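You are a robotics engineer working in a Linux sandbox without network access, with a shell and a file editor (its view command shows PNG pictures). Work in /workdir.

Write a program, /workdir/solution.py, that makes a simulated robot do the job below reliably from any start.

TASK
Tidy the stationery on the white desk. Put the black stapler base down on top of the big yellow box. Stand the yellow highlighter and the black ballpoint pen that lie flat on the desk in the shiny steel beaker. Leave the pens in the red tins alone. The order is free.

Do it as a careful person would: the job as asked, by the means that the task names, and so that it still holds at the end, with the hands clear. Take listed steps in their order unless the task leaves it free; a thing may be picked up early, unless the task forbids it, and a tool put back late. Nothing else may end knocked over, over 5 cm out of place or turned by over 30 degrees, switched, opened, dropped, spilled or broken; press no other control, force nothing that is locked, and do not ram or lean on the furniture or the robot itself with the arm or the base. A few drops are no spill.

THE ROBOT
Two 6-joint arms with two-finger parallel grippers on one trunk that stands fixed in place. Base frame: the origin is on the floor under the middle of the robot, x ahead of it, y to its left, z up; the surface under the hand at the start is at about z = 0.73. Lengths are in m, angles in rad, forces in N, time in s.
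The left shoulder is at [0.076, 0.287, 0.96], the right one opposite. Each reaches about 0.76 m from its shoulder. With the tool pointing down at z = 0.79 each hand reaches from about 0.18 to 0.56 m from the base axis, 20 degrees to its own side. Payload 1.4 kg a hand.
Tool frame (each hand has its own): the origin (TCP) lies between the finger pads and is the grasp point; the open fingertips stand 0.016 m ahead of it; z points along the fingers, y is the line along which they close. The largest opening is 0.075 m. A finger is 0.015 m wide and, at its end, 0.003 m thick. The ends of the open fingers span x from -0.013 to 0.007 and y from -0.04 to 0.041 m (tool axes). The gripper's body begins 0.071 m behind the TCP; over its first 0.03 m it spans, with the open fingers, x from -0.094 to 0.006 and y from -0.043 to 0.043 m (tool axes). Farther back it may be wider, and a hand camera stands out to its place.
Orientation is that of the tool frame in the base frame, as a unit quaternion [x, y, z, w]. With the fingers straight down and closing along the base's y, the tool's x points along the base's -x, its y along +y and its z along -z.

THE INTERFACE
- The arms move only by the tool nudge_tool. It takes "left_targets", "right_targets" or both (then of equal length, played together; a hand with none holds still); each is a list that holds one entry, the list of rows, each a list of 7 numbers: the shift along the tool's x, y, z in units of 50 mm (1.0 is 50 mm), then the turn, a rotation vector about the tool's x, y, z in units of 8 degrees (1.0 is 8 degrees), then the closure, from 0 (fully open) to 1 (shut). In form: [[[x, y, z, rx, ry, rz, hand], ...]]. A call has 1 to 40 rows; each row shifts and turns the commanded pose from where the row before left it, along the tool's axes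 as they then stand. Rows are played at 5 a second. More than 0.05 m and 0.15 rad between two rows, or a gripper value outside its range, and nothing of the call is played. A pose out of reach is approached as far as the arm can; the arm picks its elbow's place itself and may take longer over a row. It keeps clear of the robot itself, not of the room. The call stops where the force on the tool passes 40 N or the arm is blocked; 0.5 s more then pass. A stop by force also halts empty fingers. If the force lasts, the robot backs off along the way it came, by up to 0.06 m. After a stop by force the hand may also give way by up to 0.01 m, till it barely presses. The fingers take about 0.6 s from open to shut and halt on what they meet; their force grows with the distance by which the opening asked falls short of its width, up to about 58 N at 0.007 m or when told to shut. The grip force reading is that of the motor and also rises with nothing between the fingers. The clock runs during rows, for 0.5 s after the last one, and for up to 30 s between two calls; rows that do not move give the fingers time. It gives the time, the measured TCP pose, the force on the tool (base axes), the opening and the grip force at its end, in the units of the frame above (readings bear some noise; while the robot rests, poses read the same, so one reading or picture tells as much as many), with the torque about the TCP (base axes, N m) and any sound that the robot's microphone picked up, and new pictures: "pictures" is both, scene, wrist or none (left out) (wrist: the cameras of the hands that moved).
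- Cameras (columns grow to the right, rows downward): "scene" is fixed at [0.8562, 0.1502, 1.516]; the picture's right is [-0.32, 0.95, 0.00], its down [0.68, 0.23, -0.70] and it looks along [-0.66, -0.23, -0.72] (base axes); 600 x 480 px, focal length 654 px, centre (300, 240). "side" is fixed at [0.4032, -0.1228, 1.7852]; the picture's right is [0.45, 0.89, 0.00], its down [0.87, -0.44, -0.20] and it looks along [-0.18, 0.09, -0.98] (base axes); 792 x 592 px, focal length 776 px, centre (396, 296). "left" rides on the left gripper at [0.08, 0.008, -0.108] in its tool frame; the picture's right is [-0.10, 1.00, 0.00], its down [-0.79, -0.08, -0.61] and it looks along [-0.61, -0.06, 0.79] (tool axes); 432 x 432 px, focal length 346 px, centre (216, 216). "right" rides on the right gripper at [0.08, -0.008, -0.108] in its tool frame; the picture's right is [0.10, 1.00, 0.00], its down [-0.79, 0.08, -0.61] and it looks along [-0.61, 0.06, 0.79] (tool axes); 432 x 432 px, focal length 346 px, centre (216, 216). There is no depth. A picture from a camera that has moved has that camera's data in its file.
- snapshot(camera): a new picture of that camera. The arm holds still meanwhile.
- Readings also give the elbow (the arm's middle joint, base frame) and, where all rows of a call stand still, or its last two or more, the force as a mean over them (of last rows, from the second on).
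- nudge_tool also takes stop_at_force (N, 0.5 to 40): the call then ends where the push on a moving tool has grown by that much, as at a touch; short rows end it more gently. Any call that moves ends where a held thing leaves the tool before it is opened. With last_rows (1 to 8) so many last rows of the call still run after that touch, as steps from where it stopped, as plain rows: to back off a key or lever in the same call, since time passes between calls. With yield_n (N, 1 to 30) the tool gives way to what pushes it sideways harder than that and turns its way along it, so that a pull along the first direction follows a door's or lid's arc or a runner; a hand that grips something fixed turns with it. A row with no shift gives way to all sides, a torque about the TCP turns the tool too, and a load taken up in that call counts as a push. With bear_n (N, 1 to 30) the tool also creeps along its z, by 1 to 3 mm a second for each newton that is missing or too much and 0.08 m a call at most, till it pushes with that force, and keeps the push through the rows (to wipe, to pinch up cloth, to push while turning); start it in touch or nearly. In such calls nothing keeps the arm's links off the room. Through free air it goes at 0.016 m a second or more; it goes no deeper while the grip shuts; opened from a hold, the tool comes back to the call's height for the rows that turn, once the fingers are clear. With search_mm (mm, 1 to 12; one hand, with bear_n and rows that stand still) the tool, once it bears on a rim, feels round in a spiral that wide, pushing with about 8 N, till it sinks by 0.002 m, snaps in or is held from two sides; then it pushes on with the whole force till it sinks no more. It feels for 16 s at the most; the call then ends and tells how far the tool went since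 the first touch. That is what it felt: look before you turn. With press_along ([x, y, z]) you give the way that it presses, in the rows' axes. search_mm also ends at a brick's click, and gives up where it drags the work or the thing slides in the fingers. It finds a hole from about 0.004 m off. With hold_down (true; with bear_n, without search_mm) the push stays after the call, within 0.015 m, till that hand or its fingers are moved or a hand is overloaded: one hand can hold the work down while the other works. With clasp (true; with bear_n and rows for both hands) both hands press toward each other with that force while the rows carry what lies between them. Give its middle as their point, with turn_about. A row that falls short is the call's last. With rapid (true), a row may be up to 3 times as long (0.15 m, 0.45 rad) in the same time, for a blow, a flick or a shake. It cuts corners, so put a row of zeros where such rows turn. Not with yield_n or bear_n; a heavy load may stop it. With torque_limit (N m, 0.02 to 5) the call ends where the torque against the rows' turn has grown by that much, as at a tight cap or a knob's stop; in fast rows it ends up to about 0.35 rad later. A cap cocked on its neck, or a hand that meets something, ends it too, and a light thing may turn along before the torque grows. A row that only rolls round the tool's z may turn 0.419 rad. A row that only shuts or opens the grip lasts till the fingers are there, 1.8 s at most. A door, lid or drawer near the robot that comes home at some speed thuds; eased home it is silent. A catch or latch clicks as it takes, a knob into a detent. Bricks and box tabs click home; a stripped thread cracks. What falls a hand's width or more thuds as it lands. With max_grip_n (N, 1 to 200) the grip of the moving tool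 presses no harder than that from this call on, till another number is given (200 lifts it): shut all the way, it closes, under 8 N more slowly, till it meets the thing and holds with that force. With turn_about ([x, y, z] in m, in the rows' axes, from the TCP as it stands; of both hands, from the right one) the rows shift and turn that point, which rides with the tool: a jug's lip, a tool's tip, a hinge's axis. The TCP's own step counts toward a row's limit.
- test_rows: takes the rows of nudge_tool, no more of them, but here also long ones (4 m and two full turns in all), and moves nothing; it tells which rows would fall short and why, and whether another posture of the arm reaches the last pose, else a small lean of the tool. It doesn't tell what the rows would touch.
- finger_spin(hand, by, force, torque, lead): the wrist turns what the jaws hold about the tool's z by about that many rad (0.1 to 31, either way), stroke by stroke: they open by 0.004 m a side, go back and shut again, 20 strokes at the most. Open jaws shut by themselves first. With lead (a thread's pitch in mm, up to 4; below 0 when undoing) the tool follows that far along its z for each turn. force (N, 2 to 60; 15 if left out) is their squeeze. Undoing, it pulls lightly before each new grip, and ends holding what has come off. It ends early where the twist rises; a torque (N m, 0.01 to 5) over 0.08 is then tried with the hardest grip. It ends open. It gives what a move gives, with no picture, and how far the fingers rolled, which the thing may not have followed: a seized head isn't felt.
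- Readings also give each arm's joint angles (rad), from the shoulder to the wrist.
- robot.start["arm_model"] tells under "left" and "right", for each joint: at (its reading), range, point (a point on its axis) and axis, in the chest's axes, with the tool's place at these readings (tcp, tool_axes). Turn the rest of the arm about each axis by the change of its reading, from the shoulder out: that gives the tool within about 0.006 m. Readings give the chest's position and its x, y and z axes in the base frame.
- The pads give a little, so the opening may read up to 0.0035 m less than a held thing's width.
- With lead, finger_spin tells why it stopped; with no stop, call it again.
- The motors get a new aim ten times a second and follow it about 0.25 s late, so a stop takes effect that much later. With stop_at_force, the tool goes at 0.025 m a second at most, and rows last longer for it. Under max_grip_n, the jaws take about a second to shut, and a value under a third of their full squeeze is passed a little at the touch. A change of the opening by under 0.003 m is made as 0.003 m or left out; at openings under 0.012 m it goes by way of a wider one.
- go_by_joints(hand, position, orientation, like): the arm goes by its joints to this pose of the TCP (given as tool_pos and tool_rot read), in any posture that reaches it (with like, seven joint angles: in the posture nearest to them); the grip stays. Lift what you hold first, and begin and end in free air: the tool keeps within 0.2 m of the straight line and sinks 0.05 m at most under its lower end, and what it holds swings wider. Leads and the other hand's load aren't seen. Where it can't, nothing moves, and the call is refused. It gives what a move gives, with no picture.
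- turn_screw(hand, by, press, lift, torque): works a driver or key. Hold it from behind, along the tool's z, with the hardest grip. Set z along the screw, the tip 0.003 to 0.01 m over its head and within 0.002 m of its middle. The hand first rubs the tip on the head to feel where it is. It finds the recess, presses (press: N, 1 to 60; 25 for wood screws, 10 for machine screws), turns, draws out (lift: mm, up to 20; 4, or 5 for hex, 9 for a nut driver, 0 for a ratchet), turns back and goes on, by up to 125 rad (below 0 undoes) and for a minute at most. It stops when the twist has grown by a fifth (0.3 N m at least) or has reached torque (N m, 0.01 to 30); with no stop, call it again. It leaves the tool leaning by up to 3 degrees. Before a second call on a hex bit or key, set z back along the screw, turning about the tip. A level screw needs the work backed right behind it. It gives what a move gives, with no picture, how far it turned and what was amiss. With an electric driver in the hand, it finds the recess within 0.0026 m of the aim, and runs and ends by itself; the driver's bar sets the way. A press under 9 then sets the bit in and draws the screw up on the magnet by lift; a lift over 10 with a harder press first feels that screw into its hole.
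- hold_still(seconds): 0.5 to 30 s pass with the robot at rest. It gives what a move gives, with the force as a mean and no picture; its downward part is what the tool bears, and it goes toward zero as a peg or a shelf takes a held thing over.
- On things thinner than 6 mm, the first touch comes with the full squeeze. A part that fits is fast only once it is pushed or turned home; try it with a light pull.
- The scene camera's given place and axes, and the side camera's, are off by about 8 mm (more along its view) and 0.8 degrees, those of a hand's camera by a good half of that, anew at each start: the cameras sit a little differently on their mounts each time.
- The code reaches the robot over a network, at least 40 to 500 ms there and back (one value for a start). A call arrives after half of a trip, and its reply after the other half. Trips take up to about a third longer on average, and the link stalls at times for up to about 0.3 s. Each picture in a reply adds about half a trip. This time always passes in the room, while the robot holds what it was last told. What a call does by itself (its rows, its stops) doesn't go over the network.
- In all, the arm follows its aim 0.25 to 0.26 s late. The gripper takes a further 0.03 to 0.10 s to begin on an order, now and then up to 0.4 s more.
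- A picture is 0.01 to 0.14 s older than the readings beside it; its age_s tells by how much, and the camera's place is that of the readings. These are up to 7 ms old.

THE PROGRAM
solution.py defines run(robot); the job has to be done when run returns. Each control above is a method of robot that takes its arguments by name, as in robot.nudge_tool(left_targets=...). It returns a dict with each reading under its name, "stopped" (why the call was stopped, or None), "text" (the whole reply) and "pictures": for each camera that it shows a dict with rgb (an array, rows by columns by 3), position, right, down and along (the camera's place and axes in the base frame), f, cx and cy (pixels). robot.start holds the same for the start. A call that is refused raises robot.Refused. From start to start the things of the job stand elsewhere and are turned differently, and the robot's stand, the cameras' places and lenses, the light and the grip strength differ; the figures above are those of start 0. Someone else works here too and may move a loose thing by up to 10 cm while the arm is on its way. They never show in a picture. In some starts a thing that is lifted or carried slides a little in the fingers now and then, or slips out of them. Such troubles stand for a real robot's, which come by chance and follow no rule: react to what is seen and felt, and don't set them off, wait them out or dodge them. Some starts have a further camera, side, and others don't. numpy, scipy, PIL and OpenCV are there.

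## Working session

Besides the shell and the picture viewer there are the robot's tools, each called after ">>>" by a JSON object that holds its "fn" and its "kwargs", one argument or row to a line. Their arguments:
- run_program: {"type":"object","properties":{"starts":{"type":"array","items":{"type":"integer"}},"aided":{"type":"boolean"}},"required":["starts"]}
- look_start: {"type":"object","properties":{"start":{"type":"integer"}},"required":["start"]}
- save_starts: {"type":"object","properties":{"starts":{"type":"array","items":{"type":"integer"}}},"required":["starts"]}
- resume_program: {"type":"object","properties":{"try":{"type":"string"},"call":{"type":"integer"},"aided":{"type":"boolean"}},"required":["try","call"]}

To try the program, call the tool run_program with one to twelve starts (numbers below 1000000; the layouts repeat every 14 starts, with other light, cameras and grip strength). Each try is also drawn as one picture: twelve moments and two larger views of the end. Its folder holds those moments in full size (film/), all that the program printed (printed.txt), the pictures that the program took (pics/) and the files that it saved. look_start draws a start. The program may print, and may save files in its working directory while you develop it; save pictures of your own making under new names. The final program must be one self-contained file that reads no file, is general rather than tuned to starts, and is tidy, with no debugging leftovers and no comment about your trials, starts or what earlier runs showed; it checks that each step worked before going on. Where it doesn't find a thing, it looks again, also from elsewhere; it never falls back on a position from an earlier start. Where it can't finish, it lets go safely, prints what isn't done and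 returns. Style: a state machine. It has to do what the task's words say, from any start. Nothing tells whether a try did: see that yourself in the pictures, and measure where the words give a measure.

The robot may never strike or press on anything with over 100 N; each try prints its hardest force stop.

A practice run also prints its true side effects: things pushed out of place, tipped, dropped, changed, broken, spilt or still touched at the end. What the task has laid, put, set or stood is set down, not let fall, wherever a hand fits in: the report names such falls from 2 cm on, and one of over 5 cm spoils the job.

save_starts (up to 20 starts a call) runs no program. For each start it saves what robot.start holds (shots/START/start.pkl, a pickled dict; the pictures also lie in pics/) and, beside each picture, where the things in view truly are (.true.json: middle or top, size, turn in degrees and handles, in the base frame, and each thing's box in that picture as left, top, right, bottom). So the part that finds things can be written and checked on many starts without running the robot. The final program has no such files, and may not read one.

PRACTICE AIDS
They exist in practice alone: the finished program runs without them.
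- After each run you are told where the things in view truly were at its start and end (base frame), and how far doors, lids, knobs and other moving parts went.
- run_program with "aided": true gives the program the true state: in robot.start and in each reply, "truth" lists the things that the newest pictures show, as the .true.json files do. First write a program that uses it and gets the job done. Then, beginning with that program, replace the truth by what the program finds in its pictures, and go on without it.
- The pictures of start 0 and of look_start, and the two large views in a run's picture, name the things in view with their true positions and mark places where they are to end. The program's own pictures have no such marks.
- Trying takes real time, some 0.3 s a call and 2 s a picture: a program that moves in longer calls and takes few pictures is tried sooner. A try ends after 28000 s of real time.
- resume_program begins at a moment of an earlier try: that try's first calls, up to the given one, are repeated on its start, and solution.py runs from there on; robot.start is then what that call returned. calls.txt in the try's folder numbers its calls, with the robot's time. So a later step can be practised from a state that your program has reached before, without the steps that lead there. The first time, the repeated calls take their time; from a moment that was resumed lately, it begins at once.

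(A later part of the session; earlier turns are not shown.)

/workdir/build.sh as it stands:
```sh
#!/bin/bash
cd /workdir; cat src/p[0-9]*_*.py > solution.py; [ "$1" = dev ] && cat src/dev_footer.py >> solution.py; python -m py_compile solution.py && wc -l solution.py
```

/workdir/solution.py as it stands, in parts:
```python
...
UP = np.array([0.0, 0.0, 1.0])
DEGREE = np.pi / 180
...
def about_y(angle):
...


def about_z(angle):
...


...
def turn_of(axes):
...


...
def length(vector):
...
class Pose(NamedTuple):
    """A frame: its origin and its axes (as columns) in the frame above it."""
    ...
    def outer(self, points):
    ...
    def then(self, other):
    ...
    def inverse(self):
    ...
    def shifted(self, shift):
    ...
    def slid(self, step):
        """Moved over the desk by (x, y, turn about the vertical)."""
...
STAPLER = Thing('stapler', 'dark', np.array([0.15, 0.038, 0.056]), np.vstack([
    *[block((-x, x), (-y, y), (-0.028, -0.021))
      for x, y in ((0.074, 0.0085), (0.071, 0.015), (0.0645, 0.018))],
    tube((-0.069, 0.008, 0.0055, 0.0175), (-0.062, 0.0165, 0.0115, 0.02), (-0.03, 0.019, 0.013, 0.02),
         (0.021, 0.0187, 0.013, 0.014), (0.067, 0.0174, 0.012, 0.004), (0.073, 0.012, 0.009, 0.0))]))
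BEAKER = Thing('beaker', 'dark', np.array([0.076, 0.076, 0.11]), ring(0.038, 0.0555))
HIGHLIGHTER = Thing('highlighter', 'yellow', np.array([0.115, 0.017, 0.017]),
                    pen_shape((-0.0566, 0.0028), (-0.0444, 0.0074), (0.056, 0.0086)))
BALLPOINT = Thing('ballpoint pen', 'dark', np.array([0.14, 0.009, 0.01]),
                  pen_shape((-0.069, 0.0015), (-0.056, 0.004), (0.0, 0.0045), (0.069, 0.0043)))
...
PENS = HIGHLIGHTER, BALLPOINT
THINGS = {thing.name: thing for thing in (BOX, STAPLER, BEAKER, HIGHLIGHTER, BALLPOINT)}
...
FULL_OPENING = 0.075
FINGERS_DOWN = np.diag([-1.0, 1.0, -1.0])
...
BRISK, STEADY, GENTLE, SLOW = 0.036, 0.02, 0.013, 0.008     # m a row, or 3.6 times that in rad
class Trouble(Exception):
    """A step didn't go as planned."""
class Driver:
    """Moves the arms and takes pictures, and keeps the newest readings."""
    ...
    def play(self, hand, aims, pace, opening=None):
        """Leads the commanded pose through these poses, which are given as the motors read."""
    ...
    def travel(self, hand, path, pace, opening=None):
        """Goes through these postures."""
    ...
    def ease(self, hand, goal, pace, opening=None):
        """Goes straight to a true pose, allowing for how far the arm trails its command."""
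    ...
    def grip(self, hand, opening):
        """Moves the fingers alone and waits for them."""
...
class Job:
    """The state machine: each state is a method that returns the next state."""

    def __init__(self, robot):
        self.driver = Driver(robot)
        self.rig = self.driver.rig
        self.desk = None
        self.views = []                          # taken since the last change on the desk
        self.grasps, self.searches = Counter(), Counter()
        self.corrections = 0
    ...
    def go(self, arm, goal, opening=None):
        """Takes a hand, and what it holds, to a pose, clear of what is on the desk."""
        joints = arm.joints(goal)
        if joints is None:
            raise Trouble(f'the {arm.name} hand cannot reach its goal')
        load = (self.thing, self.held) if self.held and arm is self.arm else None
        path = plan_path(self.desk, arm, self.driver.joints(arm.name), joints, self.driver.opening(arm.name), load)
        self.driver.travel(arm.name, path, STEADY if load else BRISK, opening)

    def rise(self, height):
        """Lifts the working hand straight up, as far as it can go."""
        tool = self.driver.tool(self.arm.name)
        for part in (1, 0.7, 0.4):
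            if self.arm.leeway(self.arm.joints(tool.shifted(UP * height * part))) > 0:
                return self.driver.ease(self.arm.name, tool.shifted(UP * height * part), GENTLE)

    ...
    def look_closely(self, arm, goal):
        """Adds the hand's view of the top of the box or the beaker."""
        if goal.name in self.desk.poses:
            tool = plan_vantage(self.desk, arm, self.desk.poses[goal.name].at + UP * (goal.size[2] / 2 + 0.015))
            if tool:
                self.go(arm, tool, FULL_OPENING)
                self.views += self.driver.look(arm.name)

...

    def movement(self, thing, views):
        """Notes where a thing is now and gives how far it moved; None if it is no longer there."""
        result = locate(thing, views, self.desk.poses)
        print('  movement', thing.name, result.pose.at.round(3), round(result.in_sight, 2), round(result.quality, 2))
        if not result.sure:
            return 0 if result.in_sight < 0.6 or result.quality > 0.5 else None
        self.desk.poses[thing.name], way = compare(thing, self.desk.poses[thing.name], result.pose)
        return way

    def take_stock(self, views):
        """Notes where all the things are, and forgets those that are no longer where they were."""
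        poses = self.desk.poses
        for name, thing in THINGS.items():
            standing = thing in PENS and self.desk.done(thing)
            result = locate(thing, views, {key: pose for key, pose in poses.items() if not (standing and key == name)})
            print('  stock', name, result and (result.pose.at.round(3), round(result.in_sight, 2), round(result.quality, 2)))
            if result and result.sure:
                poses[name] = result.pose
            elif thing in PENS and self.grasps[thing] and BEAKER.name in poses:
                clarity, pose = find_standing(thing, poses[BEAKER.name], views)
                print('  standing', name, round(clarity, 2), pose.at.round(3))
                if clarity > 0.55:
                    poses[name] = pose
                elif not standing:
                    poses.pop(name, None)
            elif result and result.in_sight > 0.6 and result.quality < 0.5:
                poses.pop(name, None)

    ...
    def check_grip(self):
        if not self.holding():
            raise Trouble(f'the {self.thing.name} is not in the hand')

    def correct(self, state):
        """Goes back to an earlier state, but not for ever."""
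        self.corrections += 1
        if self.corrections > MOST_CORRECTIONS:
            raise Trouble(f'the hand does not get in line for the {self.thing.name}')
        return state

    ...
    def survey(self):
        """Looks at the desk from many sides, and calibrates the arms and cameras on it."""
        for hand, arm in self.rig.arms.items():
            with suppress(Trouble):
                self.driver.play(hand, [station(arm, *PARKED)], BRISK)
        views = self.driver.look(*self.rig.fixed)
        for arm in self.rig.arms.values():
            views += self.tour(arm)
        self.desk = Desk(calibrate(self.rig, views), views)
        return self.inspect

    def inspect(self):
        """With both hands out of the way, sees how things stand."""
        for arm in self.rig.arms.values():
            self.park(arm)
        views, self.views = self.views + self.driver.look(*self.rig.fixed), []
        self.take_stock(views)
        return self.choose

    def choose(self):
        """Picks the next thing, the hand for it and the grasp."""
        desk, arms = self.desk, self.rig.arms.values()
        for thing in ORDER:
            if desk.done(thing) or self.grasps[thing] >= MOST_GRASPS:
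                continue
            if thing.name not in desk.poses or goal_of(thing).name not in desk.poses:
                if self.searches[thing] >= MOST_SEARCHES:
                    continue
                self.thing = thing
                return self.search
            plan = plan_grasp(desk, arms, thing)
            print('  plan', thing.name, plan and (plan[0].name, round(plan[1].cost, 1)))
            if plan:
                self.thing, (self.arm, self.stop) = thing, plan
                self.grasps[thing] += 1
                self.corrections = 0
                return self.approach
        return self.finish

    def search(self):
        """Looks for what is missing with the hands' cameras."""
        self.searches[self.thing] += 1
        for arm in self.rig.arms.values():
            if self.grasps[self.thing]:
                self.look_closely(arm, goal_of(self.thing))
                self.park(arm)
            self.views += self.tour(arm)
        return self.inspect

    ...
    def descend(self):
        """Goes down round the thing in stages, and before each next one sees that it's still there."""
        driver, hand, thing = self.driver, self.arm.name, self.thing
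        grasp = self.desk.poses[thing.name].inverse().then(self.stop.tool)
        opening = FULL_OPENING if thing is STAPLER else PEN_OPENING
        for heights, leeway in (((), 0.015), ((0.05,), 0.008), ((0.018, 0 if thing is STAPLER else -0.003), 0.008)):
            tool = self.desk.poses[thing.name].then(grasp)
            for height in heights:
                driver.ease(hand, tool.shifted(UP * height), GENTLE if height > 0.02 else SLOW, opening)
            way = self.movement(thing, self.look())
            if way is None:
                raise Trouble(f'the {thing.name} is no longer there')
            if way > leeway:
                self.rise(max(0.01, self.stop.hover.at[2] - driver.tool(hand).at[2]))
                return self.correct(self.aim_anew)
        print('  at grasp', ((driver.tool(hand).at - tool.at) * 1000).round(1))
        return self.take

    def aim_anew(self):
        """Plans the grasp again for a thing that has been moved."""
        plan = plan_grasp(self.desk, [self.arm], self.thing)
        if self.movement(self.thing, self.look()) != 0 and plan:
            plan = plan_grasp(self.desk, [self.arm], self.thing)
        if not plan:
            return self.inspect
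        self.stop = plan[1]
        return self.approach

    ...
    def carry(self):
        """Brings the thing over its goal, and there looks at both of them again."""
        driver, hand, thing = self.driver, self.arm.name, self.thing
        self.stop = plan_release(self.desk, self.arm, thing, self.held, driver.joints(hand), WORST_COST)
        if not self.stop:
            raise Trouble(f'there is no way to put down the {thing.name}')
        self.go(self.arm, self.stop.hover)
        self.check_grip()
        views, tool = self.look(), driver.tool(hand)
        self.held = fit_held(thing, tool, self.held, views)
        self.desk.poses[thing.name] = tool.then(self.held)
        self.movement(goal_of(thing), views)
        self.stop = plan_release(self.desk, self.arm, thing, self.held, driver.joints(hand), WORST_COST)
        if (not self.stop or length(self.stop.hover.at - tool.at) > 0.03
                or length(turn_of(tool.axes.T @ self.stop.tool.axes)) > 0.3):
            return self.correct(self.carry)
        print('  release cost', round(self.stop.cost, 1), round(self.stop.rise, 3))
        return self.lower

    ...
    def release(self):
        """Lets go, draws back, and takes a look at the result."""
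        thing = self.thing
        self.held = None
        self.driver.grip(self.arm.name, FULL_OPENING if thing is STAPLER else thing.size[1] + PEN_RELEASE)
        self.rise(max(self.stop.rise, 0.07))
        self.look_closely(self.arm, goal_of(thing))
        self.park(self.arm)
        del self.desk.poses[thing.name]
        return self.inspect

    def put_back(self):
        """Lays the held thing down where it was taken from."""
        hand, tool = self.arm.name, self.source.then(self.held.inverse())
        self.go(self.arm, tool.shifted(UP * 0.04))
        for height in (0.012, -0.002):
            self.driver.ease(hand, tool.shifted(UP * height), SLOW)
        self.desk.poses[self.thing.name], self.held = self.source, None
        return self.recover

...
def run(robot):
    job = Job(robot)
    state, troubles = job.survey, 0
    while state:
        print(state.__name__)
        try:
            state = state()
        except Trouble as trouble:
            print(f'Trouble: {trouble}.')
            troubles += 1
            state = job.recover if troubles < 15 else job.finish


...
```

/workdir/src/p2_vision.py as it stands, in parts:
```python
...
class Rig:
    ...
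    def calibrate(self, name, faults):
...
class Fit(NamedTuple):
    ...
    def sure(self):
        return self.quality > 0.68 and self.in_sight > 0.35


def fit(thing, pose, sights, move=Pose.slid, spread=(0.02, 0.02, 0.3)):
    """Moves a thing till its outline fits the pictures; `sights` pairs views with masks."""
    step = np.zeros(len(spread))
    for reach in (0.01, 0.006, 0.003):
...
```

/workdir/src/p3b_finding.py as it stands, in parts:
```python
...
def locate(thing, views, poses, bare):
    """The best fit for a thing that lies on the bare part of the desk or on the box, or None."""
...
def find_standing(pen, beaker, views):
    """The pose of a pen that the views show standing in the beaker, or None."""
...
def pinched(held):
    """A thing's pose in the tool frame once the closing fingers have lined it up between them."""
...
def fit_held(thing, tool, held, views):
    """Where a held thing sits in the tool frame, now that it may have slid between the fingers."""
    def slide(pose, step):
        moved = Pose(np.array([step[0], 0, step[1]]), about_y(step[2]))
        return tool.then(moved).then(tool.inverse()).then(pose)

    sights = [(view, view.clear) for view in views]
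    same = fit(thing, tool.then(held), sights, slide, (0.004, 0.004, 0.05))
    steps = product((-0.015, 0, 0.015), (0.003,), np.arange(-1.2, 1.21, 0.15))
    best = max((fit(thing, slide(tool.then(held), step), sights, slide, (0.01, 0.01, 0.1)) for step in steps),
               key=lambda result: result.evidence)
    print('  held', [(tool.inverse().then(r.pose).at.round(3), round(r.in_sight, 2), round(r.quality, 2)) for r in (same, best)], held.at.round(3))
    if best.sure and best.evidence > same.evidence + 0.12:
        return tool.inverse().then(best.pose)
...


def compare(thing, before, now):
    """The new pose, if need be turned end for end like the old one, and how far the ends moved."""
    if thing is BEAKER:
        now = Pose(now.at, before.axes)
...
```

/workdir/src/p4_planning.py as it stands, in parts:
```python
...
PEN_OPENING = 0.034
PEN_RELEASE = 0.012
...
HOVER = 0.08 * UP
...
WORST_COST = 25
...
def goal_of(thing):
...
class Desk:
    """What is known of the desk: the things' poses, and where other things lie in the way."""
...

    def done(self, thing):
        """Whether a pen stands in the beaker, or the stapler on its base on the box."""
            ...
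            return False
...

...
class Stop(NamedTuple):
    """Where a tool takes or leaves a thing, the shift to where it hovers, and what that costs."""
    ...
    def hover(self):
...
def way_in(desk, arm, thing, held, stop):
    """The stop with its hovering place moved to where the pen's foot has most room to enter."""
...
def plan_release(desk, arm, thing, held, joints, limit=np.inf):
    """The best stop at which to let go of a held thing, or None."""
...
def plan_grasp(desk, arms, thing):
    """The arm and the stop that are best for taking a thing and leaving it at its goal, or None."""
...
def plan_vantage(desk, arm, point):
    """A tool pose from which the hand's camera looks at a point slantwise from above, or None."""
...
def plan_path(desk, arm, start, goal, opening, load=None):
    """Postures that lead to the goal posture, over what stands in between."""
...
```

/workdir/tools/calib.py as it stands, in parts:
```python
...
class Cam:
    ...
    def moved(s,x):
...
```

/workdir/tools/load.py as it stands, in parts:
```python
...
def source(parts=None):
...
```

View /workdir/view/a.png

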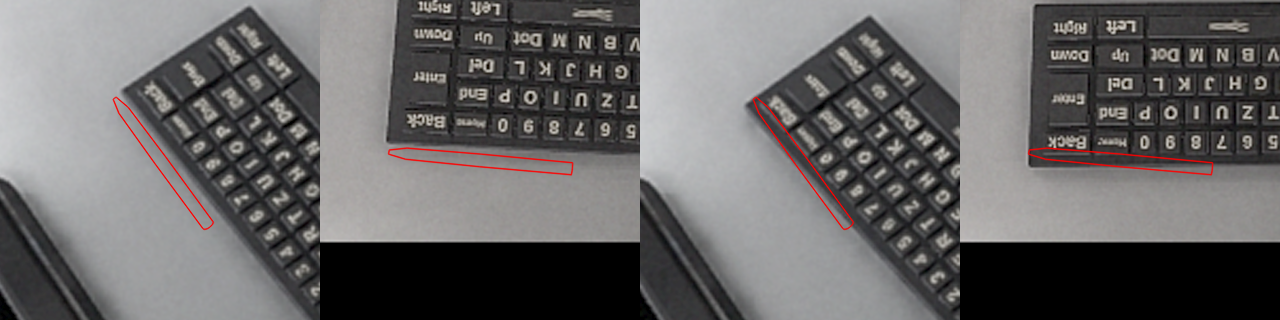

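```bash
cd /workdir && cat > src/p6_job.py <<'E'


# ---------------------------------------------------------------------------- the job

# Poses of the left tool (x, y, z, yaw and tilt in degrees); the right one mirrors them.
PARKED = (0.21, 0.49, 0.99, 35, -5)
TOUR = np.array([(0.46, 0.26, 0.97, 0, -8), (0.42, 0.26, 0.97, -75, 0), (0.42, 0.14, 0.94, -90, 15),
                 (0.3, 0.12, 0.93, -15, -25), (0.4, 0.06, 0.96, 45, -5), (0.3, 0.06, 0.98, -10, 0),
                 (0.28, 0.2, 0.99, 0, 0)])
DETOURS = (0, 0, 0, 0, 0), (0.02, 0.1, 0, 15, -5), (-0.04, 0.03, 0.01, -15, -10)
ORDER = HIGHLIGHTER, BALLPOINT, STAPLER
MOST_GRASPS, MOST_SEARCHES, MOST_CORRECTIONS, MOST_TROUBLES = 6, 3, 5, 15
STUCK = 0.014


def station(arm, x, y, z, yaw, tilt):
    return Pose(np.array([x, y * arm.side, z]),
                about_z(yaw * DEGREE * arm.side) @ about_y(tilt * DEGREE) @ FINGERS_DOWN)


class Job:
    """The state machine: each state is a method that returns the next state."""

    def __init__(self, robot):
        self.driver = Driver(robot)
        self.rig = self.driver.rig
        self.desk = None
        self.views = []                          # taken since the last change on the desk
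        self.thing = self.arm = self.stop = None
        self.source = self.held = None           # the held thing's pose on the desk and in the tool
        self.released = set()
        self.grasps, self.searches = Counter(), Counter()
        self.surveys = self.corrections = self.troubles = 0

    # -- moving

    def go(self, arm, goal, opening=None):
        """Takes a hand, and what it holds, to a pose, clear of what is on the desk."""
        driver, joints = self.driver, arm.joints(goal)
        if joints is None:
            raise Trouble(f'the {arm.name} hand cannot reach its goal')
        load = (self.thing, self.held) if self.held else None
        path = plan_path(self.desk, arm, driver.joints(arm.name), joints, driver.opening(arm.name), load)
        driver.travel(arm.name, path, STEADY if load else BRISK, opening)

    def rise(self, height):
        """Lifts the working hand straight up, as far as it can go."""
        tool = self.driver.tool(self.arm.name)
        for part in (1, 0.7, 0.4):
            goal = tool.shifted(UP * height * part)
            if self.arm.leeway(self.arm.joints(goal)) > 0:
                self.driver.ease(self.arm.name, goal, GENTLE)
                break

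    def sink(self, goal, pace, opening=None):
        """Lowers the working hand to a pose, and gives how far above it the hand has stayed."""
        self.driver.ease(self.arm.name, goal, pace, opening)
        print('  sink', ((self.driver.tool(self.arm.name).at - goal.at) * 1000).round())
        return self.driver.tool(self.arm.name).at[2] - goal.at[2]

    def draw_back(self):
        self.rise(np.clip(self.stop.hover.at[2] - self.driver.tool(self.arm.name).at[2], 0.01, 0.14))

    def let_go(self):
        self.held = None
        opening = FULL_OPENING if self.thing is STAPLER else self.thing.size[1] + PEN_RELEASE
        self.driver.grip(self.arm.name, max(opening, self.driver.asked[self.arm.name]))

    def park(self, arm):
        if length(self.driver.tool(arm.name).at - station(arm, *PARKED).at) > 0.03:
            self.go(arm, station(arm, *PARKED), FULL_OPENING)

    # -- looking

    def tour(self, arm, count):
        """Adds the hand's views of its side of the desk, from other places each time."""
        for pose in TOUR + DETOURS[count % len(DETOURS)]:
            with suppress(Trouble):
                self.driver.play(arm.name, [station(arm, *pose)], BRISK, FULL_OPENING)
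            self.views += self.driver.look(arm.name)
        with suppress(Trouble):
            self.driver.play(arm.name, [station(arm, *PARKED)], BRISK)

    def look_closely(self, arm, goal):
        """Adds the hand's view of the top of the box or the beaker."""
        if goal.name in self.desk.poses:
            top = self.desk.poses[goal.name].at + UP * (goal.size[2] / 2 + 0.015)
            tool = plan_vantage(self.desk, arm, top)
            if tool:
                self.go(arm, tool, FULL_OPENING)
                self.views += self.driver.look(arm.name)

    def look(self):
        return self.driver.look(self.arm.name, *self.rig.fixed)

    # -- checking

    def movement(self, thing, views):
        """Notes where a thing is now and gives how far it moved; None if it is no longer there."""
        result = locate(thing, views, self.desk.poses, self.desk.bare)
        print('  movement', thing.name, result.pose.at.round(3), f'{result.in_sight:.2f} {result.quality:.2f}')
        if result.sure:
            return self.desk.note(thing, result.pose)
        return None if result.refuted else 0

    def take_stock(self, views):
        """Notes where all the things are, and forgets those that are no longer where they were."""
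        desk, poses = self.desk, self.desk.poses
        for name, thing in THINGS.items():
            if not (thing in PENS and desk.done(thing)):
                result = locate(thing, views, poses, desk.bare)
                print('  stock', name, result and (f'{result.pose.at.round(3)} {result.in_sight:.2f} {result.quality:.2f}'))
                if result and result.sure:
                    desk.note(thing, result.pose)
                elif result and result.refuted:
                    poses.pop(name, None)
            expected = desk.done(thing) or name not in poses and (thing in self.released or self.searches[thing])
            if thing in PENS and expected and BEAKER.name in poses:
                pose = find_standing(thing, poses[BEAKER.name], views)
                if pose:
                    poses[name] = pose

    def holding(self):
        return 0.55 * self.thing.size[1] < self.driver.opening(self.arm.name) < 1.2 * self.thing.size[1] + 0.002

    def check_grip(self):
        if not self.holding():
            raise Trouble(f'the {self.thing.name} is not in the hand')

    def correct(self, state):
        """Goes back to an earlier state, but not for ever."""
        self.corrections += 1
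        if self.corrections > MOST_CORRECTIONS:
            raise Trouble(f'the hand does not get in line with the {self.thing.name}')
        return state

    # -- states

    def survey(self):
        """Looks at the desk from many sides, and calibrates the arms and cameras on it."""
        for hand, arm in self.rig.arms.items():
            with suppress(Trouble):
                self.driver.play(hand, [station(arm, *PARKED)], BRISK)
        self.views += self.driver.look(*self.rig.fixed)
        for arm in self.rig.arms.values():
            self.tour(arm, self.surveys)
        self.surveys += 1
        poses = calibrate(self.rig, self.views)
        if len(poses) < len(THINGS) and self.surveys < len(DETOURS):
            return self.survey
        self.desk, self.views = Desk(poses, self.views), []
        return self.inspect

    def inspect(self):
        """With both hands out of the way, sees how things stand."""
        for arm in self.rig.arms.values():
            self.park(arm)
        views, self.views = self.views + self.driver.look(*self.rig.fixed), []
        self.take_stock(views)
        return self.choose

    def choose(self):
        """Picks the next thing, the hand for it and the grasp."""
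        desk = self.desk
        for thing in ORDER:
            if desk.done(thing) or self.grasps[thing] >= MOST_GRASPS:
                continue
            if thing.name in desk.poses and goal_of(thing).name in desk.poses:
                plan = plan_grasp(desk, self.rig.arms.values(), thing)
                print('  plan', thing.name, plan and f'{plan[0].name} {plan[1].cost:.1f}')
                if plan:
                    self.thing, (self.arm, self.stop) = thing, plan
                    self.grasps[thing] += 1
                    self.corrections = 0
                    return self.approach
            elif self.searches[thing] < MOST_SEARCHES:
                self.thing = thing
                return self.search
        return self.finish

    def search(self):
        """Looks for what is missing with the hands' cameras."""
        for arm in self.rig.arms.values():
            self.look_closely(arm, goal_of(self.thing))
            self.park(arm)
            self.tour(arm, self.searches[self.thing] + 1)
        self.searches[self.thing] += 1
        return self.inspect

    def approach(self):
        self.go(self.arm, self.stop.hover, FULL_OPENING)
        return self.descend

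    def descend(self):
        """Goes down round the thing in stages, and before each next one sees that it's still there."""
        thing = self.thing
        grasp = self.desk.poses[thing.name].inverse().then(self.stop.tool)
        opening, lowest = (FULL_OPENING, 0) if thing is STAPLER else (PEN_OPENING, -0.003)
        for heights, leeway in (((), 0.015), ((0.05,), 0.008), ((0.018, lowest), 0.008)):
            tool = self.desk.poses[thing.name].then(grasp)
            for height in heights:
                if self.sink(tool.shifted(UP * height), GENTLE if height > 0.02 else SLOW, opening) > STUCK:
                    raise Trouble(f'the hand does not get down to the {thing.name}')
            way = self.movement(thing, self.look())
            if way is None:
                raise Trouble(f'the {thing.name} is no longer there')
            if way > leeway:
                self.draw_back()
                return self.correct(self.aim_anew)
        return self.take

    def aim_anew(self):
        """Plans the grasp again for a thing that has been moved."""
        plan = None
        if self.movement(self.thing, self.look()) is not None:
            plan = plan_grasp(self.desk, [self.arm], self.thing)
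        print('  plan', plan and f'{plan[1].cost:.1f}')
        if not plan or plan[1].cost > self.stop.cost + 4:
            return self.inspect
        self.stop = plan[1]
        return self.approach

    def take(self):
        driver, hand = self.driver, self.arm.name
        driver.grip(hand, 0)
        print('  closed', driver.opening(hand))
        self.check_grip()
        self.source = self.desk.poses[self.thing.name]
        self.held = pinched(driver.tool(hand).inverse().then(self.source))
        self.rise(0.04)
        self.check_grip()
        return self.carry

    def plan_stop(self):
        joints = self.driver.joints(self.arm.name)
        stop = plan_release(self.desk, self.arm, self.thing, self.held, joints, WORST_COST)
        if not stop:
            raise Trouble(f'there is no way to put down the {self.thing.name}')
        self.stop = stop if self.thing is STAPLER else way_in(self.desk, self.arm, self.thing, self.held, stop)

    def carry(self):
        """Brings the thing over its goal, and there looks at both of them again."""
        thing = self.thing
        self.plan_stop()
        self.go(self.arm, self.stop.hover)
        self.check_grip()
        views, tool = self.look(), self.driver.tool(self.arm.name)
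        self.held = fit_held(thing, tool, self.held, views)
        self.desk.poses[thing.name] = tool.then(self.held)
        if self.movement(goal_of(thing), views) is None:
            raise Trouble(f'the {goal_of(thing).name} is no longer there')
        self.plan_stop()
        step = tool.inverse().then(self.stop.hover)
        print(f'  release cost {self.stop.cost:.1f}', self.stop.away.round(3))
        if length(step.at) > 0.03 or length(turn_of(step.axes)) > 0.3:
            return self.correct(self.carry)
        return self.lower

    def lower(self):
        """Sets the thing down in stages, and sees that nothing is in its way."""
        thing, stop = self.thing, self.stop
        if thing is STAPLER:
            shifts = [UP * 0.016, UP * -0.004]
        else:
            shifts = [stop.away, stop.away - UP * 0.008, *np.linspace(stop.away - UP * 0.04, 0, 4)]
        for shift in shifts:
            lag = self.sink(stop.tool.shifted(shift), SLOW)
            self.check_grip()
            if lag > STUCK:
                if thing is STAPLER or shift[2] + lag > 0.035:
                    raise Trouble(f'the {thing.name} has met something')
                break
        self.desk.poses[thing.name] = self.driver.tool(self.arm.name).then(self.held)
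        if (self.movement(goal_of(thing), self.look()) or 0) > 0.015:
            self.draw_back()
            return self.correct(self.carry)
        return self.release

    def release(self):
        """Lets go, draws back, and takes a look at the result."""
        thing = self.thing
        self.released.add(thing)
        try:
            self.let_go()
            self.rise(max(self.stop.away[2], 0.07))
            self.look_closely(self.arm, goal_of(thing))
            self.park(self.arm)
        finally:
            del self.desk.poses[thing.name]
        return self.inspect

    def put_back(self):
        """Lays the held thing down where it was taken from."""
        tool = self.source.then(self.held.inverse())
        self.stop = Stop(0, tool, HOVER)
        self.go(self.arm, tool.shifted(UP * 0.04))
        for height in (0.016, -0.002):
            if self.sink(tool.shifted(UP * height), SLOW) > STUCK:
                break
        self.desk.poses[self.thing.name], self.held = self.source, None
        return self.recover

    def recover(self):
        """After trouble, gets the working hand empty and free."""
        self.views = []
        if self.held:
            self.driver.grip(self.arm.name, 0)
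            if self.holding():
                self.draw_back()
                return self.put_back
            self.desk.poses.pop(self.thing.name, None)
        if self.arm:
            self.let_go()
            self.draw_back()
        return self.inspect

    def give_up(self):
        """Leaves the hand empty and raised, as far as that can still be done."""
        steps = [self.put_back] if self.held else []
        for step in steps + [self.let_go, self.draw_back] if self.arm else []:
            with suppress(Trouble):
                step()
        return self.finish

    def finish(self):
        for thing in ORDER:
            if not self.desk.done(thing):
                where = 'on' if thing is STAPLER else 'in'
                print(f'Not done: the {thing.name} is not seen {where} the {goal_of(thing).name}.')


def run(robot):
    job = Job(robot)
    state = job.survey
    while state:
        print(state.__name__)
        try:
            state = state()
        except Trouble as trouble:
            print(f'Trouble: {trouble}.')
            job.troubles += 1
            state = job.recover if job.troubles < MOST_TROUBLES else job.give_up
E
python - <<'E'
s=open('/workdir/src/p2_vision.py').read()
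s=s.replace('''        return self.quality > 0.68 and self.in_sight > 0.35
''','''        return self.quality > 0.68 and self.in_sight > 0.35

    @property
    def refuted(self):
        return self.quality < 0.5 and self.in_sight > 0.6
''')
open('/workdir/src/p2_vision.py','w').write(s)
s=open('/workdir/src/p3b_finding.py').read()
s=s[:s.index("\n\ndef compare(")]
s=s.replace("""[(tool.inverse().then(r.pose).at.round(3), round(r.in_sight, 2), round(r.quality, 2)) for r in (same, best)]""","""[f'{tool.inverse().then(r.pose).at.round(3)} {r.in_sight:.2f} {r.quality:.2f}' for r in (same, best)]""")
open('/workdir/src/p3b_finding.py','w').write(s)
s=open('/workdir/src/p4_planning.py').read()
s=s.replace('''    def done(self, thing):''','''    def note(self, thing, pose):
        """Notes where a thing is now, with what it holds, and gives how far its ends have moved."""
        before = self.poses.get(thing.name, pose)
        if thing is BEAKER:
            pose = Pose(pose.at, before.axes)
        elif pose.axes[:, 0] @ before.axes[:, 0] < 0:
            pose = pose.slid([0, 0, np.pi])
        for other in (STAPLER, *PENS):
            if goal_of(other) is thing and self.done(other):
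                self.poses[other.name] = pose.then(before.inverse()).then(self.poses[other.name])
        self.poses[thing.name] = pose
        ends = np.outer([-0.5, 0.5], [thing.size[0], 0, 0])
        return length(pose.outer(ends) - before.outer(ends)).max()

    def done(self, thing):''')
open('/workdir/src/p4_planning.py','w').write(s)
E
./build.sh dev; grep -n "supposing\|compare(" solution.py; python -m pyflakes solution.py 2>/dev/null | head
```

```text
1489 solution.py
```

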